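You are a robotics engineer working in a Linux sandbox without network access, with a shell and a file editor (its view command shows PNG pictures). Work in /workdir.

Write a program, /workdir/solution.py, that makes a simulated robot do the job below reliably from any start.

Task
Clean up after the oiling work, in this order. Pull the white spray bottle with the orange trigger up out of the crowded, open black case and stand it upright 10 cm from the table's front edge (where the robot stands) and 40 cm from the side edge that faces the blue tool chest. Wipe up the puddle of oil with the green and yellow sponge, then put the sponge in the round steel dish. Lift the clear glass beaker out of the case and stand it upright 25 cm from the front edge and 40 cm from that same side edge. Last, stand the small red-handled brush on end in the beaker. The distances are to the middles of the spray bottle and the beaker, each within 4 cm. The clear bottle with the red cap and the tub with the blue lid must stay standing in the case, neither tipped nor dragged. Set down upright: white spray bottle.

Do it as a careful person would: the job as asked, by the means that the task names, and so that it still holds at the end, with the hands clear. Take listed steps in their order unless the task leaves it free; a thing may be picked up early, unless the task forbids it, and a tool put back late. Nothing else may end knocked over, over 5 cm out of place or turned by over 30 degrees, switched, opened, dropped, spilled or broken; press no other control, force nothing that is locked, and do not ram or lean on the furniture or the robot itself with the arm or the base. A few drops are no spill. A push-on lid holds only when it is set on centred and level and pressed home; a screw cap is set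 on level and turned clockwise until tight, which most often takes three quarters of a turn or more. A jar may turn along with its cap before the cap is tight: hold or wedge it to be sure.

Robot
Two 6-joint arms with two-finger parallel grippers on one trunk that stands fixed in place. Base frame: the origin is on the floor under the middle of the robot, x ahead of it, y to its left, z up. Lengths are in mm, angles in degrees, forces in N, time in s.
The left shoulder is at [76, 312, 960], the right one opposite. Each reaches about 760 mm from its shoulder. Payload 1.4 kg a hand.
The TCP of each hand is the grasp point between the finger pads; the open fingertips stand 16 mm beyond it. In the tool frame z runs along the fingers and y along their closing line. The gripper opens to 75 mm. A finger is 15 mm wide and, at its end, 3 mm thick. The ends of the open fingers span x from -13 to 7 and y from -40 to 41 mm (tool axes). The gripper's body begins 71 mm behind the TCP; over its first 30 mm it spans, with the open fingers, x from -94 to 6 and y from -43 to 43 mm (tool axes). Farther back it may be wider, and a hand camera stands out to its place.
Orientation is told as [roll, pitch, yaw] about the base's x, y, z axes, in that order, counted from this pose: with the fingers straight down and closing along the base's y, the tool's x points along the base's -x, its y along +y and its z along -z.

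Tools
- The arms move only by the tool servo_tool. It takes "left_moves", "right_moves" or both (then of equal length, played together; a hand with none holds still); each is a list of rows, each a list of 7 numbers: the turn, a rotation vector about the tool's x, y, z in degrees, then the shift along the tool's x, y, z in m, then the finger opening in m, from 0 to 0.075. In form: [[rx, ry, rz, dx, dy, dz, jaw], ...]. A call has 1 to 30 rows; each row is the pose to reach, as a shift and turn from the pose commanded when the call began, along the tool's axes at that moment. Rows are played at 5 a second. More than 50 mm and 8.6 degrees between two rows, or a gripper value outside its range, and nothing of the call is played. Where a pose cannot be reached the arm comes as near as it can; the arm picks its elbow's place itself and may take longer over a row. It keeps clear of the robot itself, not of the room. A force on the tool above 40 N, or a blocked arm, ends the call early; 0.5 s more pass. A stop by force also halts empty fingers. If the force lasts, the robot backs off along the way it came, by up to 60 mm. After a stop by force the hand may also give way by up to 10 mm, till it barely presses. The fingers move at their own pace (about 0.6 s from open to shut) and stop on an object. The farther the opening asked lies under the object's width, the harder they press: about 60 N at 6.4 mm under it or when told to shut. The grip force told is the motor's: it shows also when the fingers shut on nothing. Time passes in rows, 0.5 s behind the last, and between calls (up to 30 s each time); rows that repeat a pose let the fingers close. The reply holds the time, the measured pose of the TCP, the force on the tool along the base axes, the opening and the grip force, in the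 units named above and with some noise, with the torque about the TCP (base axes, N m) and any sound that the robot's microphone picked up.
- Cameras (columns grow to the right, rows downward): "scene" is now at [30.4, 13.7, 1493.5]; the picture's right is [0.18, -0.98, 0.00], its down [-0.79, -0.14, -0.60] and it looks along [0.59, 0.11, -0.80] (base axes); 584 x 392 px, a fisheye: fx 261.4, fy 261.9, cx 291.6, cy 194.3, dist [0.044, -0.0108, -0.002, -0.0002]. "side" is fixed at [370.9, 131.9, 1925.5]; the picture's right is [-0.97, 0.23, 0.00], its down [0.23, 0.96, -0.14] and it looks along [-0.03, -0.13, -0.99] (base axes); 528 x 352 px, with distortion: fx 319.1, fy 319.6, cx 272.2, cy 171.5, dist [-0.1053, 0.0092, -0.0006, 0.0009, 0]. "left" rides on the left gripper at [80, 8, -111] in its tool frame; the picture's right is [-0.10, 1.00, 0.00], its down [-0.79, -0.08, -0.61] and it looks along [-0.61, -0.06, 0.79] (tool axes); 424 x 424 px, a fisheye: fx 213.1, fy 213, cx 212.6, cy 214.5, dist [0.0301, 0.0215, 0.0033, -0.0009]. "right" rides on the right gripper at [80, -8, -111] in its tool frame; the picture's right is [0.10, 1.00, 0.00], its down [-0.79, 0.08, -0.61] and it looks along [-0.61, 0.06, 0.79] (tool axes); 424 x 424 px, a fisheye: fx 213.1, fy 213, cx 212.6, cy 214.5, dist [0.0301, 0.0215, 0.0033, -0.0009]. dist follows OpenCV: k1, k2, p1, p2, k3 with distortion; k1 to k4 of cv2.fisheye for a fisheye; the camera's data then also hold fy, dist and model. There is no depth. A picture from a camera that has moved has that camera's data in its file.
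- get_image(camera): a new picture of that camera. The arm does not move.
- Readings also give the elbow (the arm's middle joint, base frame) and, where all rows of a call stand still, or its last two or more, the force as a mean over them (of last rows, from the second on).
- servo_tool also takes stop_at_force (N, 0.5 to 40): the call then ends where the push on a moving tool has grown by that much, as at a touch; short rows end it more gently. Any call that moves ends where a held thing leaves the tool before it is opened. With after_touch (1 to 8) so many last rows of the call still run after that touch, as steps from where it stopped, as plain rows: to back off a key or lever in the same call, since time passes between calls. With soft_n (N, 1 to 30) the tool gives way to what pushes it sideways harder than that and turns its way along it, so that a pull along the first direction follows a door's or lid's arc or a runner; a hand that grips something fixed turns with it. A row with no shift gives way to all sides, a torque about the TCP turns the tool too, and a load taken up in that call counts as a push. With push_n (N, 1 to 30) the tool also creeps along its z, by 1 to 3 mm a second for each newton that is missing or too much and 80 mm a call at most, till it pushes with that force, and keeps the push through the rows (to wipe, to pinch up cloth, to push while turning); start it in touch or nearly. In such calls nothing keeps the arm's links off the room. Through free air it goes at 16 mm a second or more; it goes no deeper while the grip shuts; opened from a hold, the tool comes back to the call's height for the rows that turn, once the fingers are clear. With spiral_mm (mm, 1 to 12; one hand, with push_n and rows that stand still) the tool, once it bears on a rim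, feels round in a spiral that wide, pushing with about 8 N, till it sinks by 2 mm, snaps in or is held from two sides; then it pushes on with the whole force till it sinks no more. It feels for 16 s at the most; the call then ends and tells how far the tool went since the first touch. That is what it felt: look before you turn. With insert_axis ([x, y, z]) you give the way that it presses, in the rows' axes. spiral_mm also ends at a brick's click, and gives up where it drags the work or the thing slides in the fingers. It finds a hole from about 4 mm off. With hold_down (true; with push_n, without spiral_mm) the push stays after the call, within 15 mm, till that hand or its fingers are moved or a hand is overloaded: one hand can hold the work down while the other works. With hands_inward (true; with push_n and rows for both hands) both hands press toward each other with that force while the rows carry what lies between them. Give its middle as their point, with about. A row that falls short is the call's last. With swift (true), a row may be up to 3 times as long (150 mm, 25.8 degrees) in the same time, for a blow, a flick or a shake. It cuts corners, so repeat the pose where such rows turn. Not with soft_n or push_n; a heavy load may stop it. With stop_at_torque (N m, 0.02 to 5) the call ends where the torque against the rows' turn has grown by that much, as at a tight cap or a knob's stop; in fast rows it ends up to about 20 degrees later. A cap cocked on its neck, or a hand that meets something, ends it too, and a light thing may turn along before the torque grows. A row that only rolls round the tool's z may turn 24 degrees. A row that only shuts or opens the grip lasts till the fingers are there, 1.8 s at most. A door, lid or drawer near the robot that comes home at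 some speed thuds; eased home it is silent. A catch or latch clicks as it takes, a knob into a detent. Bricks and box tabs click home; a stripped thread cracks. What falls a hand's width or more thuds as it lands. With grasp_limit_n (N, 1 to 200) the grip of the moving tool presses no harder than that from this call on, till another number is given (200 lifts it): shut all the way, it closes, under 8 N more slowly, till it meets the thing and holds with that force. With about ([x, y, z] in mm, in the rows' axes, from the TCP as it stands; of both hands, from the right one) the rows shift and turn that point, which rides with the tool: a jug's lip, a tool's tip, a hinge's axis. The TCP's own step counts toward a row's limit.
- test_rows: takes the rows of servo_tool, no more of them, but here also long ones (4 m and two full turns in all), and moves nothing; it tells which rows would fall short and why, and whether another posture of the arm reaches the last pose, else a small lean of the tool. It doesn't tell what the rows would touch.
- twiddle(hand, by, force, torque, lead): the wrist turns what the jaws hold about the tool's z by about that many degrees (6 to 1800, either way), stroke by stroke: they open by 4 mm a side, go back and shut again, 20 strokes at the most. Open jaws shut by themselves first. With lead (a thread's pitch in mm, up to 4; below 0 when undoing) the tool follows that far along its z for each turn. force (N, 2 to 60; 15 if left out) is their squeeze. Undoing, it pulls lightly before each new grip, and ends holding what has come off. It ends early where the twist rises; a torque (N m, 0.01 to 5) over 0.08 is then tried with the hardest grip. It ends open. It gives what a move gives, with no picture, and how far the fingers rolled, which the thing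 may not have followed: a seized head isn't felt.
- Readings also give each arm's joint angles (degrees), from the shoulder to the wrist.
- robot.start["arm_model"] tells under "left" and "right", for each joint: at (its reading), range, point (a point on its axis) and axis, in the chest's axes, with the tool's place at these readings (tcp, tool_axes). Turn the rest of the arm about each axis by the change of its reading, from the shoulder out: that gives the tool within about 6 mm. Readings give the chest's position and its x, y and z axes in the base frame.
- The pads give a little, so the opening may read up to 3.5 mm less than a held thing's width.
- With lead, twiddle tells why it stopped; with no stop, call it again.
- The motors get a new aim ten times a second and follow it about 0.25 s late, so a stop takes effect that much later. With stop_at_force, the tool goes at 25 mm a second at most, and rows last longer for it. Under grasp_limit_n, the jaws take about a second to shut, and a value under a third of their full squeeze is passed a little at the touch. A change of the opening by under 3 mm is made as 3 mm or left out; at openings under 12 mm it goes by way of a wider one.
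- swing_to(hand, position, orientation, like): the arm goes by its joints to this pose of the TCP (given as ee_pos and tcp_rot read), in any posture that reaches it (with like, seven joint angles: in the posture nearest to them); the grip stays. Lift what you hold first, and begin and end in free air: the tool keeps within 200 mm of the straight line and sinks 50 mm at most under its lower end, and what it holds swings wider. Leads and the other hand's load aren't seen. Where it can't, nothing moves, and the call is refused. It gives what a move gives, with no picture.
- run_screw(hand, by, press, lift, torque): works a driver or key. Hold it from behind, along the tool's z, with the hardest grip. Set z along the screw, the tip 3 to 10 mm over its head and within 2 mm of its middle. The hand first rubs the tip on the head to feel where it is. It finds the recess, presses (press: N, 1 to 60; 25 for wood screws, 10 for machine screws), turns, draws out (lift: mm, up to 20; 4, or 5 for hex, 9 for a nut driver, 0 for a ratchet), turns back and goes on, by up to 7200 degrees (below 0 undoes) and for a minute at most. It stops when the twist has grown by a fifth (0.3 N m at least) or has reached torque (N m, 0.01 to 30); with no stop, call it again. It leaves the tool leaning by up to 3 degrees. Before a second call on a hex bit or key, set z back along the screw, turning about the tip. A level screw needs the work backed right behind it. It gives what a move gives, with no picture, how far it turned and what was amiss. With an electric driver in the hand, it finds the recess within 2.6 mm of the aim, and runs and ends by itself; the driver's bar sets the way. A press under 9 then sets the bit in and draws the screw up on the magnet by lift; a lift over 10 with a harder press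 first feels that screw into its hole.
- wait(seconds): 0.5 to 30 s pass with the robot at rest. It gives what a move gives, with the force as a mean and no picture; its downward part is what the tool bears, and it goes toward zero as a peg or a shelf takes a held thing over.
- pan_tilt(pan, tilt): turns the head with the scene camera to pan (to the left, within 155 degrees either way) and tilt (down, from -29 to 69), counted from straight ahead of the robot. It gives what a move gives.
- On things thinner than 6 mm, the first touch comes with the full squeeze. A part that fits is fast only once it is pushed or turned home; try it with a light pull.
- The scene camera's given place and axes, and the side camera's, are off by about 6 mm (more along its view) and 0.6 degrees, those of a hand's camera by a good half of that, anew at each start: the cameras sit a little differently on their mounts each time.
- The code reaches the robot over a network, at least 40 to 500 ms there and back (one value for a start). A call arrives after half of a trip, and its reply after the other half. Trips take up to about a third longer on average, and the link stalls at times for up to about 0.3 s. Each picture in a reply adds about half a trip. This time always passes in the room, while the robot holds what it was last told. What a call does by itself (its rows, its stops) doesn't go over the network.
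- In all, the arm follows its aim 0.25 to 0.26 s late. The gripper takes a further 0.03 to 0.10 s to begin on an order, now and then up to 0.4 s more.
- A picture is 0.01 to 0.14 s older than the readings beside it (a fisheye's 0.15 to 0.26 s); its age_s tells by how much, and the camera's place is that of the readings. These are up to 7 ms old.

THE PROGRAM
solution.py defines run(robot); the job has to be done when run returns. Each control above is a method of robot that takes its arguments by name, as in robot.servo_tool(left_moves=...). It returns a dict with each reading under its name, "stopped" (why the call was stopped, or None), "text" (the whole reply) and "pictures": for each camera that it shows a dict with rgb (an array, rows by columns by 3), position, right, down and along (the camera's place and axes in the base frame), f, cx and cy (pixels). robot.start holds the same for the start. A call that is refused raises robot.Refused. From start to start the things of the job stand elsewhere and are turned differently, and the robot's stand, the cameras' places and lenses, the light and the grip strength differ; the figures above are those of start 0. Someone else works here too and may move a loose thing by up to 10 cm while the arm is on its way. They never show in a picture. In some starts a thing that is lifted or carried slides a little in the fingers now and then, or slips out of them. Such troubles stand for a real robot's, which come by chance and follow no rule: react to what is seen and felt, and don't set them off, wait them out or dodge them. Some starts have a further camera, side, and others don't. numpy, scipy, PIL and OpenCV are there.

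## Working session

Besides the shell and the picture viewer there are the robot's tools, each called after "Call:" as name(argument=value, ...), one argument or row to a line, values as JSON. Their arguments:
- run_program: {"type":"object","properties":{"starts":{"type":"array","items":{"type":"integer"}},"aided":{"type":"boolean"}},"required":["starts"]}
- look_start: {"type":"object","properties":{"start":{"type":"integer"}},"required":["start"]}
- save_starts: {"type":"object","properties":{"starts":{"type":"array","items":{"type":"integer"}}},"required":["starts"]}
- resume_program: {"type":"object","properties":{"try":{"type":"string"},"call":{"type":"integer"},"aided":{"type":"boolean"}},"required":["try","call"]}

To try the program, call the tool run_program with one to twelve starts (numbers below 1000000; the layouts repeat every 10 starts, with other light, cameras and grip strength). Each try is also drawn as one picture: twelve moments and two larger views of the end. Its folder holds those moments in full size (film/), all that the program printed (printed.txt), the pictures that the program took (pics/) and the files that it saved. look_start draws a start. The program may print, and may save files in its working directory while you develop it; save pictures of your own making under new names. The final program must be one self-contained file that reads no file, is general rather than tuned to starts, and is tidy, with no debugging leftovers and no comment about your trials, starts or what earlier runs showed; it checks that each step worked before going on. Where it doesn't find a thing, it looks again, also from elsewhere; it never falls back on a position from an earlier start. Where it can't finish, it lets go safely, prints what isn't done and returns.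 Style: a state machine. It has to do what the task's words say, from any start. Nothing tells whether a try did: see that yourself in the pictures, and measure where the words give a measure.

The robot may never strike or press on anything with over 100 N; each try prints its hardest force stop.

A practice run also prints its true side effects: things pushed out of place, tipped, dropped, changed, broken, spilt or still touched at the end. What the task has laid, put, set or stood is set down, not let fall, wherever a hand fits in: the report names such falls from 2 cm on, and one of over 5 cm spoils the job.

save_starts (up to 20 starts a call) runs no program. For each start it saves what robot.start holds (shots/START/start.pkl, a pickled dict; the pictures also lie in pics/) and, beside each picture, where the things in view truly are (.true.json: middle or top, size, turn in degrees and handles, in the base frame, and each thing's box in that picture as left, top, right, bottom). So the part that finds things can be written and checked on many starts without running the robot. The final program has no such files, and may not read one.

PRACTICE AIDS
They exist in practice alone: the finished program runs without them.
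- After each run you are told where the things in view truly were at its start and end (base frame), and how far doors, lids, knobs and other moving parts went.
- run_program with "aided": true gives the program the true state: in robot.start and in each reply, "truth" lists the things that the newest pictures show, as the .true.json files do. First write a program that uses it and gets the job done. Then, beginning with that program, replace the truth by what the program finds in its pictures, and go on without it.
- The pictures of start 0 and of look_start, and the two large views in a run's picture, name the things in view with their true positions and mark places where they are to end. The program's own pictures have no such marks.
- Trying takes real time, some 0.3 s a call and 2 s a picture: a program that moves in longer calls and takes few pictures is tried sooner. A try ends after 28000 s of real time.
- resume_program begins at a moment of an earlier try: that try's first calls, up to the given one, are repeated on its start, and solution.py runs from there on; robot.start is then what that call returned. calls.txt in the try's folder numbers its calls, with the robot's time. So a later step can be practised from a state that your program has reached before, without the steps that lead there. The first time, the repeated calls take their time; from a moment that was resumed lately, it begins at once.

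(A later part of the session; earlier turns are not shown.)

```bash
cd /workdir && cat src/00_head.py src/10_geom.py src/20_view.py
```

```text
"""Clean up after the oiling work.

Lengths are in mm, angles in degrees, forces in N. A pose is a 4 x 4 matrix. All places are
told in the frame in which the head camera sees the table; each hand camera is tied to that
frame by the wood grain, which also calibrates its arm.
"""
import enum
import itertools
from collections import Counter
from dataclasses import dataclass, replace
from functools import cached_property

import cv2
import numpy as np
from scipy.spatial.transform import Rotation

TABLE_Z = 740.0
UP = np.array([0.0, 0.0, 1.0])


class Trouble(Exception):
    """A step did not work; the text says why."""


# ------------------------------------------------------------------ geometry

def shift(*offset):
    """The pose that only shifts, by x, y, z or by an array of such offsets."""
    offset = np.asarray(offset[0] if len(offset) == 1 else offset, float)
    pose = np.tile(np.eye(4), offset.shape[:-1] + (1, 1))
    pose[..., :3, 3] = offset
    return pose


def turn(*vector):
    """The pose that only turns, by a rotation vector or by an array of them."""
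    vector = np.asarray(vector[0] if len(vector) == 1 else vector, float)
    pose = shift(np.zeros_like(vector))
    matrices = Rotation.from_rotvec(vector.reshape(-1, 3), degrees=True).as_matrix()
    pose[..., :3, :3] = matrices.reshape(vector.shape + (3,))
    return pose


def position(pose):
    return pose[..., :3, 3]


def rotation_vector(pose):
    vectors = Rotation.from_matrix(pose[..., :3, :3].reshape(-1, 3, 3)).as_rotvec(degrees=True)
    return vectors.reshape(pose.shape[:-2] + (3,))


def invert(pose):
    return np.linalg.inv(pose)


def transform(pose, points):
    """Points (n, 3) carried by one pose or by each of many."""
    return np.asarray(points) @ np.swapaxes(pose[..., :3, :3], -1, -2) + pose[..., None, :3, 3]


def raised(pose, height):
    return shift(0, 0, height) @ pose


def nudged(pose, change):
    """The pose turned about its own place by change[:3] and shifted by change[3:]."""
    result = turn(change[..., :3]) @ pose
    result[..., :3, 3] = position(pose) + change[..., 3:]
    return result


def difference(pose, base):
    """The change that nudges base into pose."""
    return np.concatenate([rotation_vector(pose @ invert(base)),
                           position(pose) - position(base)], -1)


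def line(start, end, step=30.0, step_angle=6.0):
    """Poses on the straight way from start (left out) to end."""
    change = difference(end, start)
    count = int(max(1, np.ceil(norm(change[3:]) / step), np.ceil(norm(change[:3]) / step_angle)))
    return nudged(np.tile(start, (count, 1, 1)), np.arange(1, count + 1)[:, None] / count * change)


def on_table(x, y, yaw=0.0):
    """The pose of a thing that stands on the table."""
    x, y, yaw = np.broadcast_arrays(x, y, yaw)
    return shift(np.stack([x, y, np.full(x.shape, TABLE_Z)], -1)) @ turn(yaw[..., None] * UP)


FINGERS_DOWN = turn(0, 180, 0)


def tool_pose(place, yaw=0.0, lean=0.0):
    """Fingers down at a place, closing level; a positive lean points them towards the yaw."""
    return shift(place) @ turn(0, 0, yaw) @ turn(0, -lean, 0) @ FINGERS_DOWN


def yaw_of(pose):
    return np.degrees(np.arctan2(pose[..., 1, 0], pose[..., 0, 0]))


def heading(vector):
    return float(np.degrees(np.arctan2(vector[1], vector[0])))


def wrap(angle, period=360.0):
    return (angle + period / 2) % period - period / 2


def norm(vector):
    return np.linalg.norm(vector, axis=-1)


def grid(*axes):
    """All combinations of the given values, along a new last axis."""
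    return np.stack(np.meshgrid(*axes, indexing="ij"), -1).astype(float)


def at_height(places, z):
    return np.concatenate([places, np.full(places.shape[:-1] + (1,), float(z))], -1)


def circle(radius, z, count=24, centre=(0, 0)):
    angles = np.linspace(0, 2 * np.pi, count, endpoint=False)
    return at_height(centre + radius * np.stack([np.cos(angles), np.sin(angles)], -1), z)


# ------------------------------------------------------------------ pictures

def blur(image, sigma):
    return cv2.GaussianBlur(image, (0, 0), sigma, borderType=cv2.BORDER_REFLECT)


def disc(radius):
    return cv2.getStructuringElement(cv2.MORPH_ELLIPSE, (2 * radius + 1,) * 2)


def sample(image, pixels):
    """The image at any array of (column, row) places; zero outside."""
    flat = np.asarray(pixels, np.float32).reshape(-1, 2)
    padded = np.pad(flat, ((0, -len(flat) % 1024), (0, 0))).reshape(-1, 1024, 2)
    values = cv2.remap(np.asarray(image, np.float32), padded, None, cv2.INTER_LINEAR)
    channels = image.shape[2:]
    return values.reshape((-1,) + channels)[:len(flat)].reshape(pixels.shape[:-1] + channels)


def ramp(value, zero, one):
    """0 at zero, 1 at one, and straight in between."""
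    return np.clip((value - zero) / (one - zero), 0, 1)


class View:
    """A fisheye picture with its camera's pose, and its colours relative to the table's wood."""

    def __init__(self, picture):
        self.rgb = picture["rgb"].astype(np.float32)
        self.focal = np.array([picture["f"], picture.get("fy", picture["f"])])
        self.centre = np.array([picture["cx"], picture["cy"]])
        self.distortion = np.asarray(picture.get("dist", np.zeros(4)), float)[:4]
        axes = np.stack([picture["right"], picture["down"], picture["along"]], 1)
        self.pose = shift(picture["position"]) @ turn(rotation_vector(axes))
        rows, columns = self.rgb.shape[:2]
        self.pixels = grid(np.arange(rows), np.arange(columns))[..., ::-1]
        self.open = (norm(self.pixels - self.centre) < 0.53 * columns).astype(np.float32)
        self.screen([])

    def _bend(self, angle):
        return 1 + angle ** 2 * np.polyval(self.distortion[::-1], angle ** 2)

    def project(self, points, pose=None):
        pose = self.pose if pose is None else pose
        local = (points - position(pose)) @ pose[:3, :3]
        radius = np.hypot(local[..., 0], local[..., 1]) + 1e-9
        angle = np.minimum(np.arctan2(radius, local[..., 2]), 1.7)
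        return local[..., :2] * (angle * self._bend(angle) / radius)[..., None] * self.focal \
            + self.centre

    def rays(self, pixels):
        offset = (pixels - self.centre) / self.focal
        radius = norm(offset) + 1e-9
        angle = radius
        for _ in range(6):
            angle = radius / self._bend(angle)
        local = np.concatenate([offset * (np.sin(angle) / radius)[..., None],
                                np.cos(angle)[..., None]], -1)
        return local @ self.pose[:3, :3].T

    def at(self, layer, points):
        return sample(layer, self.project(points))

    def _paint(self, image, points, value):
        outline = cv2.convexHull(self.project(points).round().astype(np.int32))
        cv2.fillConvexPoly(image, outline, value)
        cv2.polylines(image, [outline], True, value, 4)

    def hide(self, points):
        """Leave out what a body with these points covers; to be called before layers are read."""
        self._paint(self.open, points, 0)

    def screen(self, bodies):
        """From now on count what lies behind these convex bodies as out of sight."""
        self.depth = np.full(self.open.shape, 1e4, np.float32)
        distances = [float(norm(body.mean(0) - position(self.pose))) for body in bodies]
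        for index in np.argsort(distances)[::-1]:
            self._paint(self.depth, bodies[index], distances[index])

    def sees(self, points):
        """The pixels of points, and whether nothing known stands before them."""
        pixels = self.project(points)
        return pixels, norm(points - position(self.pose)) < sample(self.depth, pixels)

    def _wood_colour(self, image):
        """The colour of the pale pixels on the table; their hue is read where none is overexposed."""
        rays = self.rays(self.pixels[::2, ::2])
        reach = (TABLE_Z - self.pose[2, 3]) / np.minimum(rays[..., 2], -1e-3)
        x, y, _ = np.moveaxis(position(self.pose) + rays * reach[..., None], -1, 0)
        near = image[::2, ::2][(x > 200) & (x < 1000) & (abs(y) < 800)]
        near = near if len(near) > 200 else image.reshape(-1, 3)
        grey = near.mean(1)
        pale = near[grey > 0.72 * np.percentile(grey, 92)]
        wood = np.median(pale, 0)
        intact = pale[pale.max(1) < 250]
        if wood.max() > 250 and len(intact):
            wood[1] = max(wood[1], wood[2] * np.median(intact[:, 1] / intact[:, 2]) ** 0.85)
            wood[0] = max(wood[0], wood[1] * np.median(
                intact[:, 0] / intact[:, 1] * (intact[:, 2] / intact[:, 1] * wood[1] / wood[2]) ** 0.45))
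        return wood

    @cached_property
    def colour(self):
        """The logarithm of each channel over that of the wood; overexposed wood is filled in."""
        image = blur(self.rgb, 0.6) + 4
        red, green, blue = np.moveaxis(np.log(image / self._wood_colour(image)), -1, 0)
        clipped = ramp(image, 248, 255) * ramp(image[..., 2:], 257, 250)
        green += clipped[..., 1] * np.maximum(np.minimum(0.6 * blue, 0.1) - green, 0)
        red += clipped[..., 0] * np.maximum(np.minimum(green - 0.45 * (blue - green), 0.1) - red, 0)
        return np.dstack([red, green, blue])

    @cached_property
    def layers(self):
        """How much each pixel looks like each material, from 0 to 1."""
        light = self.colour.mean(2)
        red = self.colour[..., 0] - self.colour[..., 1]
        blue = self.colour[..., 2] - self.colour[..., 1]
        # The wood's grain cancels out in this mix.
        tinge = red + 0.45 * blue
        lit = ramp(light, -2.6, -2.0)
        layers = {
            "wood": ramp(light, -0.6, -0.35) * ramp(light, 0.4, 0.25) * ramp(abs(blue), 0.17, 0.11)
            * ramp(abs(tinge), 0.08, 0.05),
            "green": ramp(red, -0.15, -0.45) * ramp(blue, 0.1, -0.05) * lit,
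            "red": ramp(red, 0.15, 0.55) * ramp(blue, -0.25, -0.05) * lit,
            "orange": ramp(red, 0.05, 0.2) * ramp(blue, -0.2, -0.55) * lit,
            "foam": ramp(red + 0.75 * blue, -0.25, -0.31) * ramp(blue, 0.1, -0.05) * lit,
            "blue": ramp(blue - red, 0.29, 0.38) * ramp(blue, 0.1, 0.17) * ramp(light, -1.5, -1.1),
            "grey": ramp(blue - red, 0.06, 0.16) * ramp(blue - red, 0.5, 0.36)
            * ramp(light, -1.3, -0.9),
            "dark": ramp(light, -0.5, -1.2),
        }
        layers["oil"] = ramp(tinge, -0.025, -0.07) * ramp(blue, 0.03, -0.03) * ramp(light, -0.8, -0.6) \
            * (1 - cv2.dilate(blur(layers["foam"], 1.0), disc(4)))
        layers["white"] = layers["grey"] * ramp(light, -0.85, -0.5)
        layers["pale"] = np.maximum(layers["grey"], layers["orange"])
        layers["steel"] = ramp(blue - red, 0.08, 0.16) * ramp(blue - red, 0.5, 0.36) \
            * ramp(light, -1.5, -1.1)
        levels = np.clip(60 * light + 200, 0, 255).astype(np.uint8)
        near, far = ((cv2.medianBlur(levels, width) - 200.0) / 60 for width in (11, 91))
        layers["gleam"] = ramp(light - near, 0.03, 0.3)
        layers["thread"] = ramp(near - light, 0.03, 0.2)
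        shade = far - blur(light, 1.5)
        layers["shade"] = ramp(shade, 0.03, 0.12) * ramp(shade, 0.6, 0.4)
        return {name: (layer * self.open).astype(np.float32) for name, layer in layers.items()}

    @cached_property
    def edges(self):
        """The structure tensor of the brightness."""
        down, right = np.gradient(np.log(blur(self.rgb.mean(2), 0.7) + 25))
        return blur(np.dstack([right * right, right * down, down * down]), 1.0)

    def fingertip(self, expected):
        """The pixel of the fingertip near the expected one, if it stands out clearly."""
        zoom = 4
        steps = np.arange(-16, 16, 1 / zoom)
        light = sample(self.colour.mean(2), expected + grid(steps, steps)[..., ::-1])
        dark = light < -0.51
        labels = cv2.connectedComponents(dark.astype(np.uint8))[1]
        finger = dark & (labels == np.bincount(labels[-1][dark[-1]], minlength=2).argmax())
        top = finger.any(1).argmax()
        if not 4 * zoom < top < len(steps) - 4 * zoom:
            return None
        beyond = light[top - 4 * zoom:top - zoom][:, finger[top + zoom]]
        if not 2 < finger[top + 3 * zoom].sum() / zoom < 7.5 or np.median(beyond) < -0.29:
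            return None
        return expected + [steps[finger[top + 2 * zoom]].mean(), steps[top]]


def band_pass(values, mask, fine, wide):
    """The detail between two widths inside a mask, and the weight that it deserves."""
    mask = mask.astype(np.float32)
    near, far = blur(mask, fine), blur(mask, wide)
    detail = blur(values * mask, fine) / (near + 1e-3) - blur(values * mask, wide) / (far + 1e-3)
    return detail, np.clip(2 * near - 1, 0, 1) * mask


def fit_line(points, direction, within):
    """The point and direction of the line, near a direction, that most of the points lie on."""
    best = np.empty((0, 2))
    for angle in np.radians(np.arange(-within, within + 0.1, 0.25) + direction):
        across = points @ [-np.sin(angle), np.cos(angle)]
        order = np.sort(across)
        counts = np.searchsorted(order, order + 5) - np.arange(len(order))
        if counts.max() > len(best):
            best = points[abs(across - order[counts.argmax()] - 2.5) <= 2.5]
    if len(best) < 60:
        raise Trouble("an edge of the table is not in sight")
    return best.mean(0), np.linalg.svd(best - best.mean(0), full_matrices=False)[2][0]


class Table:
    """The table top as the head camera sees it: its corner, its edges and its grain."""

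    STEP = 2.5
    CELLS = at_height(grid(np.arange(100, 1100, STEP), np.arange(-750, 950, STEP)), TABLE_Z)
    COARSE, FINE = (2.8, 12.0), (1.2, 5.6)

    def __init__(self, views):
        self.grain = np.mean([view.at(self._grain(view), self.CELLS) for view in views], 0)
        wood = np.mean([view.at(view.layers["wood"], self.CELLS) for view in views], 0) > 0.6
        opened = cv2.morphologyEx(wood.astype(np.uint8), cv2.MORPH_OPEN, disc(2))
        count, labels, stats, _ = cv2.connectedComponentsWithStats(opened)
        if count < 2 or stats[1:, 4].max() * self.STEP ** 2 < 2e5:
            raise Trouble("the table is not in sight")
        top = labels == 1 + stats[1:, 4].argmax()
        front, along_front = fit_line(self._edge(top, 0), 90, 35)
        yaw = wrap(heading(along_front) - 90, 180)
        side, along_side = fit_line(self._edge(top, 1), yaw, 2)
        reach = np.linalg.solve(np.stack([along_front, -along_side], 1), side - front)[0]
        # x runs inwards from the front edge, y inwards from the edge beside the tool chest.
        self.corner = on_table(*(front + reach * along_front), yaw)
        self.inside = transform(invert(self.corner), self.CELLS)[..., :2].min(-1)
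        if (top & (self.inside < -20)).sum() > 400:
            raise Trouble("an edge of the table is hidden")
        self.wood = cv2.erode((wood & (self.inside > 0)).astype(np.uint8), disc(2)) > 0
        places = grid(np.arange(0, 560, 4), np.arange(0, 900, 4)).reshape(-1, 2)
        self.places = transform(self.corner, at_height(places, 0))[:, :2]

    @staticmethod
    def _grain(view):
        return 0.4 * view.colour[..., 1] + 0.6 * view.colour[..., 2]

    def _edge(self, top, axis):
        """The places where the top begins along an axis: the innermost steep fall of light."""
        light = np.moveaxis(np.exp(self.grain), axis, 0)
        top, cells = np.moveaxis(top, axis, 0), np.moveaxis(self.CELLS, axis, 0)
        points = []
        for column, first in enumerate(top.argmax(0)):
            if 6 < first < len(top) - 30 and top[first:first + 16, column].all():
                profile = light[first - 5:first + 16, column]
                level = np.median(profile[-5:])
                below = np.flatnonzero(profile[:-5] < 0.8 * level)
                if len(below):
                    last = below[-1]
                    part = ramp(0.8 * level, profile[last], profile[last + 1] + 1e-6)
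                    place = cells[first - 5 + last, column, :2].copy()
                    place[axis] += (part - 0.4) * self.STEP
                    points.append(place)
        if len(points) < 60:
            raise Trouble("an edge of the table is not in sight")
        return np.array(points)

    def spot(self, from_front, from_side):
        return transform(self.corner, [[from_front, from_side, 0]])[0, :2]

    def cell(self, places):
        return ((places[..., :2] - self.CELLS[0, 0, :2]) / self.STEP)[..., ::-1]

    def register(self, view, search):
        """The camera pose under which the view's grain lies on the table's, and how sure that is.

        With search, turns of several degrees are tried first. Returns None without a good match.
        """
        reach = norm(self.CELLS[..., :2] - position(view.pose)[:2])
        steep = reach < 2.3 * (view.pose[2, 3] - TABLE_Z)
        rows, columns = np.nonzero(steep & self.wood)
        if len(rows) < 1500:
            return None
        window = np.s_[rows.min():rows.max() + 1, columns.min():columns.max() + 1]
        cells, usable, reference = self.CELLS[window], (steep & self.wood)[window], self.grain[window]
        wood = cv2.erode((view.layers["wood"] > 0.5).astype(np.uint8), disc(2))
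        image = np.dstack([blur(self._grain(view), 0.8), wood])

        def laid_flat(pose, widths):
            seen = sample(image, view.project(cells, pose))
            return band_pass(seen[..., 0], usable & (seen[..., 1] > 0.9), *widths)

        pose = view.pose
        if search:
            pose = self._search_turn(pose, cells, *laid_flat(pose, self.COARSE))
        prior = np.diag([1 / 5.0 ** 2] * 3 + [1 / 25.0 ** 2] * 3)
        for widths in [self.COARSE] * 4 + [self.FINE] * 6:
            seen, weight = laid_flat(pose, widths)
            used = weight > 0.3
            if used.sum() < 1200:
                return None
            known = band_pass(reference, weight > 0, *widths)[0]
            seen *= known[used].std() / (seen[used].std() + 1e-9)
            slope = np.stack(np.gradient((seen + known) / 2, self.STEP), -1)[used]
            rays = cells[used] - position(pose)
            slope = np.column_stack([slope, -(slope * rays[:, :2]).sum(1) / rays[:, 2]])
            jacobian = np.hstack([np.radians(np.cross(rays, slope)), slope])
            miss = (seen - known)[used]
            scale = 1.48 * np.median(abs(miss)) + 1e-6
            trust = weight[used] / (1 + (miss / 2 / scale) ** 2) ** 2 / (3.5 * widths[0] * scale) ** 2
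            information = jacobian.T * trust @ jacobian + prior
            pull = jacobian.T * trust @ miss - prior @ difference(pose, view.pose)
            step = 1.3 * np.linalg.solve(information, pull)
            pose = nudged(pose, step)
        match = np.corrcoef(np.clip(seen[used], -0.04, 0.04), np.clip(known[used], -0.04, 0.04))[0, 1]
        view.match = match, abs(step).max(), used.sum() #DEV
        return (pose, np.linalg.inv(information)) if match > 0.55 and abs(step).max() < 0.6 else None

    def _search_turn(self, pose, cells, seen, weight):
        """The turn of the camera, in coarse steps, under which the grain matches best."""
        chosen = np.flatnonzero(weight > 0.5)
        if len(chosen) < 500:
            return pose
        chosen = chosen[::max(1, len(chosen) // 1200)]
        values = np.clip(seen.ravel()[chosen], -0.04, 0.04)
        rays = cells.reshape(-1, 3)[chosen] - position(pose)
        steps = np.arange(-7.5, 7.6, 1.25)
        turns = grid(steps, steps, steps).reshape(-1, 3)
        pivot = transform(pose, [[0, 0, 135]])[0]
        poses = shift(pivot) @ turn(turns) @ shift(-pivot) @ pose
        rays = transform(turn(turns), rays)
        origins = position(poses)[:, None]
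        places = origins + rays * ((TABLE_Z - origins[..., 2]) / rays[..., 2])[..., None]
        known, known_weight = band_pass(self.grain, self.wood, *self.COARSE)
        known = sample(np.clip(known, -0.04, 0.04) * known_weight, self.cell(places))
        return poses[np.argmax(known @ values / (norm(known) + 1e-3))]
```

```bash
cd /workdir && cat src/30_things.py
```

```text
# ------------------------------------------------------------------ things

def patch(xs, ys, zs):
    return grid(*map(np.atleast_1d, (xs, ys, zs))).reshape(-1, 3)


def frame(half_x, half_y, z, corner=8, centre=(0, 0)):
    """Points along the straight parts of a rectangle's outline."""
    xs = np.linspace(corner - half_x, half_x - corner, 7)
    ys = np.linspace(corner - half_y, half_y - corner, 7)
    return np.vstack([patch(xs, [-half_y, half_y], z), patch([-half_x, half_x], ys, z)]) + [*centre, 0]


def flanks(profile, z, margin):
    """Points along both sides of a flat shape that is given as (x, half width)."""
    return np.array([(x, side * (half + margin), z) for x, half in profile for side in (-1, 1)])


@dataclass(frozen=True, eq=False)
class Kind:
    """What a thing looks like and what room it takes, in its own frame on the table.

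    solids: upright prisms (x, y, half x, half y, corner radius, bottom, top).
    colours: (layer, points, weight); a negative weight asks for the layer's absence. The first
        point of all is the one by which candidates are sought.
    rings: (radius, z, weight) of round outlines; faint: the least contrast that counts on them.
    aura: (layer, weight) for a layer that is to be absent just outside its silhouette.
    glass: whether it is clear: its walls gleam, and over wood its rim and base look dark.
    period: the turn after which it looks the same, 0 if it is round.
    enough: the likeness from which on it counts as seen.
    """
    name: str
    solids: tuple
    colours: tuple = ()
    rings: tuple = ()
    faint: float = 0.04
    aura: tuple = ()
    glass: bool = False
    period: float = 0.0
    enough: float = 0.7

    def _outlines(self, margin=0):
        """For each solid, points round it at each of several heights."""
        for x, y, half_x, half_y, radius, bottom, top in self.solids:
            ring = circle(radius + margin, 0, 12)
            ring += np.sign(ring.round(3)) * [half_x - radius, half_y - radius, 0] + [x, y, 0]
            yield ring + np.linspace(bottom, top, 2 + (top - bottom) // 45)[:, None, None] * UP

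    @cached_property
    def slabs(self):
        return [np.vstack(pair) for rings in self._outlines() for pair in zip(rings, rings[1:])]

    @cached_property
    def hull(self):
        return np.vstack([np.vstack(rings) for rings in self._outlines()])

    @cached_property
    def surroundings(self):
        points = np.vstack([np.vstack(rings) for rings in self._outlines(7)])
        return points[self.distance(points) > 5]

    def distance(self, points):
        """How far points in its frame lie outside it."""
        distances = []
        for x, y, half_x, half_y, radius, bottom, top in self.solids:
            beside = abs(points[..., :2] - [x, y]) - [half_x - radius, half_y - radius]
            beside = norm(np.maximum(beside, 0)) + np.minimum(beside.max(-1), 0) - radius
            above = np.maximum(points[..., 2] - top, bottom - points[..., 2])
            distances.append(np.hypot(np.maximum(beside, 0), np.maximum(above, 0))
                             + np.minimum(np.maximum(beside, above), 0))
        return np.min(distances, 0)


HANDLE_PROFILE = ((-74, 9), (-64, 12), (-52, 11), (-38, 9), (-24, 8), (-10, 11), (0, 16), (8, 18))
BRISTLE_PROFILE = ((46, 20), (56, 20), (66, 20), (76, 20))

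SPRAY = Kind(
    "spray bottle", period=360, enough=0.7, aura=("white", 6),
    solids=((0, 0, 42, 26, 22, 0, 105), (0, 0, 30, 20, 18, 105, 150), (9, 0, 49, 12, 4, 150, 225)),
    colours=(("white", patch([8, -22, -7, 23, 40], [0, -10, 10], 223), 3),
             ("white", patch([-30, -10, 15, 42], [-11, 11], 204), 2),
             ("white", patch(-36, [-9, 0, 9], [190, 205]), 1),
             ("orange", patch([50, 56], [-6, 0, 6], 222), 2),
             ("pale", np.vstack([circle(1, 0, 10) * [38, 22, 0] + [0, 0, z] for z in (25, 85)]), 1.5),
             ("pale", circle(14, 172, 8), 1)))
SPONGE = Kind(
    "sponge", period=180, solids=((0, 0, 48, 33, 8, 0, 32),),
    colours=(("green", patch([0, -25, 25], [0, -15, 15], 31), 1),
             ("green", frame(45, 29.5, 31), 2), ("green", frame(51, 35.5, 31), -2)))
BRUSH = Kind(
    "brush", period=360, enough=0.66, solids=((-41, 0, 41, 12, 8, 0, 13), (41, 0, 42, 20, 3, 0, 13)),
    colours=(("red", patch([-35, -78, -60, -20, -5, 9], 0, 10), 2),
             ("red", flanks(HANDLE_PROFILE, 8, -3), 2), ("red", flanks(HANDLE_PROFILE, 8, 4), -1.5),
             ("red", np.vstack([patch(17, [-10, 0, 10], 11), patch(-87, [-3, 3], 7)]), -1),
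             ("dark", np.vstack([flanks(BRISTLE_PROFILE, 9, -3), patch([46, 79], [-8, 8], 9)]), 2),
             ("dark", np.vstack([flanks(BRISTLE_PROFILE, 6, 6), patch(89, [-8, 8], 6)]), -1)))
DISH = Kind(
    "dish", enough=0.58, solids=((0, 0, 75, 75, 75, 0, 42),), rings=((74, 42, 3), (62, 14, 2.5)),
    colours=(("steel", circle(30, 42, 12), 1.5), ("steel", circle(68, 42), 1),
             ("wood", circle(68, 42), -1), ("steel", circle(81, 42), -2)))
BEAKER = Kind(
    "beaker", enough=0.39, glass=True, faint=0.012, solids=((0, 0, 36, 36, 36, 0, 95),),
    rings=((34.5, 94, 3.5), (32, 3, 3)))
UPRIGHT_BRUSH = Kind("brush on end", solids=((0, 0, 30, 30, 30, 0, 172),))
BOTTLE = Kind(
    "clear bottle", enough=0.75, solids=((0, 0, 39, 39, 39, 0, 190), (0, 0, 22, 22, 22, 190, 247)),
    colours=(("red", circle(5, 246, 3), 1), ("red", np.vstack([circle(15, 245), circle(15, 227)]), 2),
             ("red", circle(34, 237), -1)))
TUB = Kind(
    "tub", solids=((0, 0, 43, 43, 43, 0, 50),),
    colours=(("blue", circle(15, 49, 5), 1), ("blue", circle(39, 49), 2), ("blue", circle(50, 49), -1)))
CASE = Kind(
    "case", period=360, enough=0.7,
    solids=((0, 0, 92, 142, 28, 0, 28), (135, 0, 45, 142, 10, 0, 40), (225, 0, 47, 142, 28, 0, 52)),
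    colours=(("dark", patch([200, 130, 250], [0, -100, 100], 40), 1),
             ("dark", np.vstack([frame(84, 135, 26, 30), frame(82, 135, 40, 30, (183, 0))]), 2),
             ("dark", np.vstack([patch(np.linspace(-60, 240, 9), [-150, 150], 28),
                                 patch([-112, 282], np.linspace(-100, 100, 6), 36)]), -2)))


@dataclass(frozen=True, eq=False)
class Thing:
    kind: Kind
    pose: np.ndarray
    score: float = 1.0

    @property
    def place(self):
        return position(self.pose)[:2]

    def agrees(self, other):
        change = difference(self.pose, other.pose)
        return norm(change[3:5]) < 14 and (not self.kind.period or abs(change[2]) < 12)

    def distance(self, points):
        return self.kind.distance((points - position(self.pose)) @ self.pose[:3, :3])


def colour_cue(view, layer, points, wanted=True):
    """How far each point shows a layer, or its absence, and how far it is in sight."""
    pixels, unscreened = view.sees(points)
    seen, visible = (sample(image, pixels) * unscreened for image in (view.layers[layer], view.open))
    return seen if wanted else visible - seen, visible


def edge_cue(view, points, tangents, faint):
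    """How clearly an edge runs through each point along its tangent, and how far it is in sight."""
    pixels, unscreened = view.sees(points)
    along = view.project(points + tangents) - pixels
    u, v = np.moveaxis(along / (norm(along)[..., None] + 1e-9), -1, 0)
    uu, uv, vv = np.moveaxis(sample(view.edges, pixels), -1, 0)
    across = np.sqrt(np.maximum(uu * v * v - 2 * uv * u * v + vv * u * u, 0))
    lengthwise = np.sqrt(np.maximum(uu * u * u + 2 * uv * u * v + vv * v * v, 0))
    strength = np.maximum(across - lengthwise, 0)
    visible = sample(view.open, pixels) * unscreened
    return strength / (strength + faint + lengthwise) * visible, visible


def wall_points(view, poses, radius, top):
    """Points on both flanks of upright cylinders, as a view has them."""
    sight = (position(poses) - position(view.pose)) * [1, 1, 0]
    sine = np.minimum(radius / norm(sight), 1)[:, None]
    sight /= norm(sight)[:, None]
    beside = np.cross(UP, sight) * np.sqrt(1 - sine ** 2)
    feet = position(poses)[:, None] + radius * np.stack([beside - sight * sine, -beside - sight * sine], 1)
    return (feet[:, :, None] + np.linspace(10, top - 8, 8)[:, None] * UP).reshape(len(poses), -1, 3)


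def aura_cue(kind, view, poses, layer):
    """How far a layer is absent at those points round a thing whose sight lines pass it by."""
    points = kind.surroundings
    rays = points - transform(invert(poses), position(view.pose)[None])
    lines = points[:, None] + rays[:, :, None] / norm(rays)[..., None, None] \
        * np.arange(-200, 120, 25)[:, None]
    beside = kind.distance(lines).min(-1) > 5
    share = beside / np.maximum(beside.mean(-1, keepdims=True), 0.05)
    seen, visible = colour_cue(view, layer, transform(poses, points), wanted=False)
    return seen * share, visible * share


def likeness(kind, view, poses, thorough=True):
    """How well a view fits a thing of this kind at each of the poses, from 0 to 1."""
    cues = [(abs(weight), *colour_cue(view, layer, transform(poses, points), weight > 0))
            for layer, points, weight in kind.colours]
    for radius, z, weight in kind.rings:
        ring = circle(radius, z, 32)
        cues.append((weight, *edge_cue(view, transform(poses, ring), np.cross(UP, ring) / radius,
                                       kind.faint)))
    if kind.glass:
        radius, top, _ = kind.rings[0]
        cues.append((2, *edge_cue(view, wall_points(view, poses, radius - 1, top), UP, kind.faint)))
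        cues.append((2, *colour_cue(view, "gleam", wall_points(view, poses, radius - 2, top))))
        if poses[0, 2, 3] == TABLE_Z:
            base = np.vstack([circle(0.75 * radius, 2, 12), circle(0.35 * radius, 2, 6)])
            cues.append((3, *colour_cue(view, "thread", transform(poses, circle(radius, top, 32)))))
            cues.append((3, *colour_cue(view, "shade", transform(poses, base))))
    if kind.aura and thorough:
        cues.append((kind.aura[1], *aura_cue(kind, view, poses, kind.aura[0])))
    unknown = 0.72 * kind.enough
    return np.average([seen.mean(-1) + unknown * (1 - visible.mean(-1)) for _, seen, visible in cues],
                      0, [weight for weight, *_ in cues])


def climb(rate, state, moves):
    """The best state near a first one, by ever finer moves, and its rating."""
    for step in (3, 3, 3, 1.5, 1.5, 0.7, 0.7, 0.35):
        ratings = rate(state + step * moves)
        state = state + step * moves[ratings.argmax()]
    return state, ratings.max()


def locate(kind, views, places, floor=0.0):
    """The thing of this kind that fits the views best at one of the places, however poorly."""
    def rate(states, thorough=True):
        poses = raised(on_table(*states.T), floor)
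        return np.mean([likeness(kind, view, poses, thorough) for view in views], 0)

    if kind.colours and not kind.rings:
        layer, points, _ = kind.colours[0]
        spots = at_height(places, TABLE_Z + floor + points[0, 2])
        hints = np.max([view.at(view.layers[layer], spots) for view in views], 0)
        places = places[np.argsort(-hints)[:max(40, (hints > 0.5).sum())]]
        places = places[::max(1, len(places) * int(max(1, kind.period / 10)) // 30000)]
    yaws = np.arange(0, kind.period or 1, 10)
    states = np.hstack([np.repeat(places, len(yaws), 0), np.tile(yaws, len(places))[:, None]])
    if kind.period:
        states[:, :2] -= transform(turn(states[:, 2:] * UP), points[:1])[:, 0, :2]
    scores = np.concatenate([rate(part, False) for part in np.array_split(states, 1 + len(states) // 4000)])
    states = states[np.argsort(-scores)[:400]]
    scores = rate(states)
    moves = grid([0, -1, 1], [0, -1, 1], [0, -1, 1] if kind.period else [0]).reshape(-1, 3)
    found = []
    for _ in range(3):
        first = states[scores.argmax()]
        scores[(norm(states[:, :2] - first[:2]) < 15) & (abs(wrap(states[:, 2] - first[2])) < 30)] = -1
        state, score = climb(rate, first, moves)
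        found.append(Thing(kind, raised(on_table(*state), floor), score))
    return max(found, key=lambda thing: thing.score)
```

```bash
cd /workdir && cat src/40_arm.py src/50_plan.py
```

```text
# ------------------------------------------------------------------ arms

OPEN = 75.0


def skew(vector):
    return np.swapaxes(np.cross(vector[..., None, :], np.eye(3)), -1, -2)


def finger_points(jaw):
    """Points on the outline of both fingers, in tool axes."""
    points = []
    for z, back, thickness in ((16, -7, 3), (8, -14, 4), (0, -21, 6), (-16, -36, 11),
                               (-33, -52, 18), (-50, -76, 30), (-62, -100, 37)):
        for x in np.linspace(back, 6, 2 + (6 - back) // 22):
            points += [(x, side * (jaw / 2 + depth), z) for side in (-1, 1) for depth in (0, thickness)]
    return np.array(points, float)


# The rest of the hand as balls (x, y, z, radius) in tool axes: body, motor, camera and its stalk.
HAND_BALLS = np.array(
    [(x, y, -75, 13) for x in (-88, -60, -33, -6) for y in (-33, 0, 33)]
    + [(-44, 0, -112, 32), (-44, 0, -150, 36), (85, 0, -116, 24), (25, 0, -118, 12), (52, 0, -118, 12)],
    float)
PALM = patch([-100, -45, 6], [-50, -25, 0, 25, 50], [-62, -110])


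@dataclass(frozen=True, eq=False)
class Load:
    """A thing in a hand; grip is the tool's pose in the thing's frame."""
    kind: Kind
    grip: np.ndarray

    @property
    def points(self):
        return transform(invert(self.grip), self.kind.hull)


class Chain:
    """The kinematics of one arm, for many postures at a time."""

    def __init__(self, model, chest):
        moving = [index for index, (low, high) in enumerate(model["range"]) if high > low]
        self.moving = moving
        self.rest = np.array(model["at"], float)[moving]
        self.low, self.high = np.array(model["range"], float)[moving].T
        self.points = transform(chest, np.array(model["point"], float)[moving])
        axes = np.array(model["axis"], float)[moving] @ chest[:3, :3].T
        self.axes = axes / norm(axes)[:, None]
        self.tool = chest @ shift(model["tcp"]) @ turn(rotation_vector(np.array(model["tool_axes"]).T))
        # Below this the elbow is so straight that the hand can no longer be steered well.
        self.low[2] = 20.0

    def forward(self, joints):
        """The tool's pose, and a point and the axis of each joint."""
        angles = np.radians(joints - self.rest)[..., None, None]
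        cross = skew(self.axes)
        links = shift(np.zeros(joints.shape + (3,)))
        links[..., :3, :3] += np.sin(angles) * cross + (1 - np.cos(angles)) * cross @ cross
        links[..., :3, 3] = self.points - (links[..., :3, :3] @ self.points[..., None])[..., 0]
        for index in range(1, 6):
            links[..., index, :, :] = links[..., index - 1, :, :] @ links[..., index, :, :]
        points = (links[..., :3, :3] @ self.points[..., None])[..., 0] + position(links)
        return links[..., 5, :, :] @ self.tool, points, (links[..., :3, :3] @ self.axes[..., None])[..., 0]

    def jacobian(self, joints):
        """The tool's pose, and how a degree at each joint nudges it."""
        pose, points, axes = self.forward(joints)
        swing = np.radians(np.cross(axes, position(pose)[..., None, :] - points))
        return pose, np.swapaxes(np.concatenate([axes, swing], -1), -1, -2)

    def azimuth(self, place):
        """The direction in which a place lies from the shoulder."""
        offset = place[..., :2] - self.points[0, :2]
        return np.degrees(np.arctan2(offset[..., 1], offset[..., 0]))

    def posture(self, azimuth, *others):
        """Joint angles with the arm pointing in a direction."""
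        first = np.asarray(azimuth, float) * np.sign(self.axes[0, 2])
        return np.stack(np.broadcast_arrays(first, *others), -1).astype(float)

    def inverse(self, poses, joints=None):
        """Joint angles for poses, and their least distance from a limit (below 0: out of reach)."""
        if joints is None:
            joints = self.posture(self.azimuth(position(poses @ shift(-44, 0, -166))), 25, 90, 40, 90, 0)
        weights = np.array([3.0, 3.0, 3.0, 1.0, 1.0, 1.0])
        for _ in range(25):
            pose, jacobian = self.jacobian(joints)
            miss = difference(poses, pose) * weights
            if norm(miss).max() < 0.2:
                break
            jacobian = jacobian * weights[:, None]
            square = np.swapaxes(jacobian, -1, -2) @ jacobian + 0.03 * np.eye(6)
            step = np.linalg.solve(square, np.swapaxes(jacobian, -1, -2) @ miss[..., None])[..., 0]
            step *= 25 / np.maximum(abs(step).max(-1, keepdims=True), 25)
            joints = np.clip(joints + step, self.low, self.high)
        return joints, np.where(norm(miss) < 1.0, self.margin(joints), -norm(miss))

    def margin(self, joints):
        return np.minimum(joints - self.low, self.high - joints).min(-1)

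    def balls(self, joints):
        """Wrist, forearm and upper arm as balls (x, y, z, radius)."""
        points = self.forward(joints)[1]
        shoulder, elbow, wrist, swivel = (points[..., index, :] for index in range(1, 5))
        centres = [swivel, (swivel + wrist) / 2, (shoulder + elbow) / 2]
        centres += [elbow + part * (wrist - elbow) for part in np.linspace(0, 1, 6)]
        return at_height(np.stack(centres, -2), 45)


class Calibration:
    """A Kalman filter for how the hand and its camera truly lie against the readings.

    Its state holds an offset for each joint, a nudge of the whole arm and one of the camera.
    """

    PIVOT = np.array([450.0, 0.0, TABLE_Z])

    def __init__(self, chain):
        self.chain = chain
        self.state = np.zeros(18)
        self.spread = np.diag(np.array([1, 1, 1, 3, 3, 3] + [0.7] * 3 + [12] * 3
                                       + [0.3] * 3 + [2.5] * 3) ** 2)
        self.fixes = 0

    def _hand_effect(self, joints):
        pose, jacobian = self.chain.jacobian(joints)
        whole = np.tile(np.eye(6), pose.shape[:-2] + (1, 1))
        whole[..., 3:, :3] = -np.radians(skew(position(pose) - self.PIVOT))
        return np.concatenate([jacobian, whole], -1)

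    def error(self, joints):
        """The nudge from the tool's reading to its true pose."""
        return self._hand_effect(joints) @ self.state[:12]

    def mount(self, state=None):
        """The camera's displacement, in tool axes."""
        return nudged(np.eye(4), (self.state if state is None else state)[12:])

    def _update(self, effect, surprise, noise):
        gain = self.spread @ effect.T @ np.linalg.inv(effect @ self.spread @ effect.T + noise)
        self.state = self.state + gain @ surprise
        self.spread = self.spread - gain @ effect @ self.spread

    def learn_pose(self, joints, expected, seen, uncertainty):
        """Take in that the camera, expected at one pose, was found at another."""
        self.spread[:6, :6] += np.diag([0.06, 0.06, 0.06, 0.15, 0.15, 0.15]) ** 2
        tool = self.chain.forward(joints)[0]
        to_camera = np.eye(6)
        to_camera[3:, :3] = -np.radians(skew(position(expected) - position(tool)))
        effect = to_camera @ np.hstack([self._hand_effect(joints), np.kron(np.eye(2), tool[:3, :3])])
        noise = 4 * uncertainty + np.diag([0.15] * 3 + [0.7] * 3) ** 2
        self._update(effect, difference(seen, expected), noise)
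        self.fixes += 1

    def learn_mount(self, view, camera, jaw):
        """Take in where the fingertips show; camera is its nominal pose in tool axes."""
        for side in (-1, 1):
            tip = np.array([6, side * (jaw / 2 + 1.5), 16])
            expected = view.project(tip, self.mount() @ camera)
            seen = view.fingertip(expected)
            if seen is None:
                continue
            effect = np.stack([view.project(tip, self.mount(self.state + unit) @ camera) - expected
                               for unit in np.eye(18)], 1)
            noise = 1.5 ** 2 * np.eye(2)
            surprise = seen - expected
            if surprise @ np.linalg.solve(effect @ self.spread @ effect.T + noise, surprise) < 11:
                self._update(effect, surprise, noise)


class Link:
    """The robot together with its newest readings."""

    def __init__(self, robot):
        self.robot = robot
        self.readings = robot.start

    def call(self, control, **arguments):
        try:
            reply = getattr(self.robot, control)(**arguments)
        except self.robot.Refused as refusal:
            raise Trouble(f"{control} was refused: {refusal}") from refusal
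        if "left_ee_pos" in reply:
            self.readings = reply
        return reply

    def picture(self, camera):
        return View(self.call("get_image", camera=camera)["pictures"][camera])


class Arm:
    """One arm, moved by true poses."""

    def __init__(self, link, name):
        self.link, self.name = link, name
        start = link.readings
        chest = shift(start["chest position"]) @ turn(rotation_vector(np.array(start["chest axes"]).T))
        self.chain = Chain(start["arm_model"][name], chest)
        self.calibration = Calibration(self.chain)
        self.jaw = OPEN
        self.load = None
        outwards = 1 if name == "left" else -1
        self.parked = self.chain.posture(65 * outwards, -10, 90, 70, 90, 0)

    def read(self, what):
        return np.array(self.link.readings[f"{self.name}_{what}"], float)

    @property
    def joints(self):
        return self.read("joint angles")[self.chain.moving]

    @property
    def reading(self):
        angles = Rotation.from_euler("xyz", self.read("tcp_rot"), degrees=True)
        return shift(self.read("ee_pos")) @ turn(angles.as_rotvec(degrees=True)) @ FINGERS_DOWN

    @property
    def pose(self):
        return nudged(self.reading, self.calibration.error(self.joints))

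    def pose_at(self, joints):
        return nudged(self.chain.forward(joints)[0], self.calibration.error(joints))

    def as_read(self, poses, joints):
        return nudged(poses, -self.calibration.error(joints))

    def solve(self, poses):
        """Joint angles for true poses, and their margins."""
        joints = self.chain.inverse(poses)[0]
        return self.chain.inverse(self.as_read(poses, joints), joints)

    def eased(self, pose, height):
        """A pose, leaned outwards about a point this far below it until the wrist can take it."""
        pivot = position(pose) - height * UP
        axis = transform(turn(self.chain.azimuth(pivot) * UP), [[0, -1, 0]])[0]
        poses = shift(pivot) @ turn(np.arange(0, 16, 1.5)[:, None] * axis) @ shift(-pivot) @ pose
        return poses[np.minimum(self.solve(poses)[1], 4).argmax()]

    def play(self, readings, hold=1, **options):
        """Play poses, given as they are to read, one a row."""
        for first in range(0, len(readings), 24):
            steps = invert(self.reading) @ readings[first:first + 24]
            rows = [[*rotation_vector(step), *position(step) / 1000, self.jaw / 1000] for step in steps]
            rows = np.array(rows + rows[-1:] * hold).round(5).tolist()
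            stopped = self.link.call("servo_tool", **{f"{self.name}_moves": rows}, **options)["stopped"]
            if stopped:
                raise Trouble(f"a move of the {self.name} arm was stopped: {stopped}")

    def follow(self, target, step=30.0):
        """Go straight to a true pose."""
        poses = line(self.pose, target, step)
        joints, margins = self.solve(poses)
        if margins.min() < -12:
            raise Trouble(f"the {self.name} arm cannot reach along its way")
        self.play(self.as_read(poses, joints))

    def sweep(self, postures, step=36.0):
        """Go through a close series of postures."""
        poses = self.chain.forward(postures)[0]
        changes = difference(poses[1:], poses[:-1])
        rows = np.maximum(norm(changes[:, 3:]), 5.5 * norm(changes[:, :3])) / step + 1e-6
        rows = np.concatenate([[0], rows.cumsum()])
        marks = np.linspace(0, rows[-1], int(rows[-1]) + 2)
        marks = np.sort(np.concatenate([marks[1:], (marks[[0, -2]] + marks[[1, -1]]) / 2]))
        joints = np.stack([np.interp(marks, rows, angles) for angles in postures.T], 1)
        self.play(self.chain.forward(joints)[0])

    def settle(self, target, tolerance=1.5):
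        """Correct what sag and friction have left of the way to a pose."""
        for _ in range(3):
            miss = difference(target, self.pose)
            if norm(miss[3:]) < tolerance and norm(miss[:3]) < 1.0:
                break
            self.follow(target, step=10)

    def creep(self, target, step=14.0, tolerance=1.5):
        """Go straight to a pose in short calls, each making up for what the last one missed."""
        for pose in line(self.pose, target, step):
            self.follow(pose, step=8)
        self.settle(target, tolerance)

    def descend(self, target):
        """Creep to a pose with open fingers, but back off if they land on something."""
        for pose in [*line(self.pose, target, 14), target]:
            self.follow(pose, step=8)
            miss = position(pose) - position(self.pose)
            if norm(miss) > (9 if pose is target else 20):
                self.follow(shift(-2 * miss) @ self.pose)
                raise Trouble(f"the {self.name} hand is held back")
        self.settle(target)

    def set_jaw(self, jaw, **options):
        self.jaw = jaw
        self.play(self.reading[None], hold=4, **options)

    def look(self, table):
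        """A picture from the hand, posed by the wood grain or else by the calibration."""
        view = self.link.picture(self.name)
        calibration = self.calibration
        _before = self.pose #DEV
        camera = invert(self.reading) @ view.pose
        view.pose = self.pose @ calibration.mount() @ camera
        gap = float(self.read("finger_gap"))
        if gap > self.jaw - 2 and self.jaw > 30:
            calibration.learn_mount(view, camera, gap)
        view.pose = self.pose @ calibration.mount() @ camera
        fingers = finger_points(gap)
        for part in (fingers[fingers[:, 1] < 0], fingers[fingers[:, 1] > 0], PALM):
            view.hide(transform(self.pose, part))
        if self.load and not self.load.kind.glass:
            view.hide(transform(self.pose, self.load.points))
        found = table.register(view, search=False) if calibration.fixes else None
        found = found or table.register(view, search=True)
        if found:
            calibration.learn_pose(self.joints, view.pose, *found)
        view.pose = self.pose @ calibration.mount() @ camera
        view.registered = found is not None
        keep('view', pose=view.pose, open=view.open > 0, tool=self.pose, load=self.load and self.load.kind.name) #DEV
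        note(self.name, 'look', view.registered, np.array(getattr(view, 'match', [0, 0, 0])) * [100, 10, .001], 'jump', difference(self.pose, _before)) #DEV
        return view


# ------------------------------------------------------------------ planning

SHOULDERS = np.array([[60.0, 300.0, 940.0], [60.0, -300.0, 940.0]])
CLUTTER = 22.0


def shortfall(value, wanted):
    """0 from the wanted value on, growing to 1 at zero."""
    return np.maximum(1 - value / wanted, 0) ** 2


class Planner:
    """Rates poses of one arm and finds its ways between the things and the other arm."""

    def __init__(self, arm, other, things, jaw=None, load=None):
        self.arm, self.things, self.load = arm, things, load
        self.other = np.vstack([other.chain.balls(other.joints), self._hand(other.pose, other.jaw)])
        self.jaw = arm.jaw if jaw is None else jaw

    @staticmethod
    def _hand(poses, jaw):
        balls = np.vstack([at_height(finger_points(jaw), 0), HAND_BALLS])
        centres = transform(poses, balls[:, :3])
        return np.concatenate([centres, np.broadcast_to(balls[:, 3:], centres[..., :1].shape)], -1)

    def clearance(self, joints, working=False):
        """The room round the arm; working fingers and their load may come down to the table."""
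        poses = self.arm.pose_at(joints)
        hand = self._hand(poses, self.jaw)
        if self.load:
            hand = np.concatenate([hand, at_height(transform(poses, self.load.points), 0)], -2)
        balls = np.concatenate([hand, self.arm.chain.balls(joints)], -2)
        centres, radii = balls[..., :3], balls[..., 3]
        height = centres[..., 2] - radii - TABLE_Z
        gaps = [np.where(radii > 0, height - 10, np.inf) if working else height - CLUTTER]
        gaps += [thing.distance(centres) - radii for thing in self.things]
        gaps += [norm(centres - ball[:3]) - ball[3] - radii - 20 for ball in self.other[::4]]
        gaps.append(norm(centres[..., :2]) - radii - 150)
        gaps = [np.min(gaps, (0, -1))]
        gaps += [(norm(hand[..., :3] - shoulder) - hand[..., 3] - 105).min(-1) for shoulder in SHOULDERS]
        return np.min(gaps, 0)

    def rate(self, poses, room=30.0, working=True, near=None):
        """How awkward each pose is; infinite where it is out of reach or touches something.

        With near, a posture, it also counts how far the joints have to turn from there.
        """
        joints, margins = self.arm.solve(poses)
        costs = np.full(margins.shape, np.inf)
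        reached = margins > 2.5
        gaps = self.clearance(joints[reached], working)
        costs[reached] = np.where(gaps > room / 7, 2 * shortfall(gaps, room)
                                  + shortfall(margins[reached], 18), np.inf)
        return costs if near is None else costs + (norm(joints - near) / 150) ** 2

    def _bent_way(self, postures_of, spread, length):
        """The postures of the direct way, bent by a few sine waves until it is clear."""
        parts = np.linspace(0, 1, int(np.clip(length / 18, 6, 40)))[:, None]
        waves = np.sin(np.pi * parts * [1, 2, 3]) / [1, 2, 3]
        random = np.random.default_rng(0)
        bends = np.zeros((1, 3, len(spread)))
        for attempt in range(9):
            joints, margins = postures_of(parts, waves @ bends)
            gaps = self.clearance(joints)
            wanted = np.minimum(30, np.minimum(gaps[0, 0] + length * parts / 3,
                                               gaps[0, -1] + length * (1 - parts) / 3))[:, 0]
            lack = np.maximum(wanted - gaps, 0) + 3 * np.maximum(np.minimum(margins[0, 0], 2) - margins, 0)
            costs = (lack ** 2).mean(1) + 2 * ((bends / spread) ** 2).sum((1, 2))
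            best = costs.argmin()
            if lack[best].max() < 4 + attempt:
                break
            bends = bends[best] + spread * 0.8 ** attempt * random.normal(size=(40, 3, len(spread))) \
                * np.linspace(0, 1, 40)[:, None, None]
        note('way', attempt, 'len', round(length), 'lack', lack[best].max().round(1), 'gap', gaps[best].min().round(1), 'margin', margins[best].min().round(1)) #DEV
        if (gaps[best] < np.minimum(wanted - 5, 8)).any() or margins[best].min() < min(margins[0, 0], 0) - 1:
            raise Trouble(f"the {self.arm.name} arm has no clear way")
        return joints[best]

    def way_to_posture(self, goal):
        """A way by the joints."""
        start, chain = self.arm.joints, self.arm.chain

        def postures_of(parts, bends):
            joints = start + parts * (goal - start) + bends
            return joints, chain.margin(joints)

        poses = chain.forward(np.linspace(start, goal, 8))[0]
        length = norm(np.diff(transform(poses, HAND_BALLS[:, :3]), axis=0)).sum(0).max()
        return self._bent_way(postures_of, np.array([14.0, 14, 14, 14, 10, 14]), length)

    def level_way(self, goal):
        """A way on which the load stays upright and low."""
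        start = self.arm.pose
        change = difference(goal, start)

        def postures_of(parts, bends):
            return self.arm.solve(nudged(start, parts * change + bends))

        length = norm(change[3:]) + 2 * norm(change[:3])
        return self._bent_way(postures_of, np.array([2.0, 2, 12, 40, 40, 8]), length)
```

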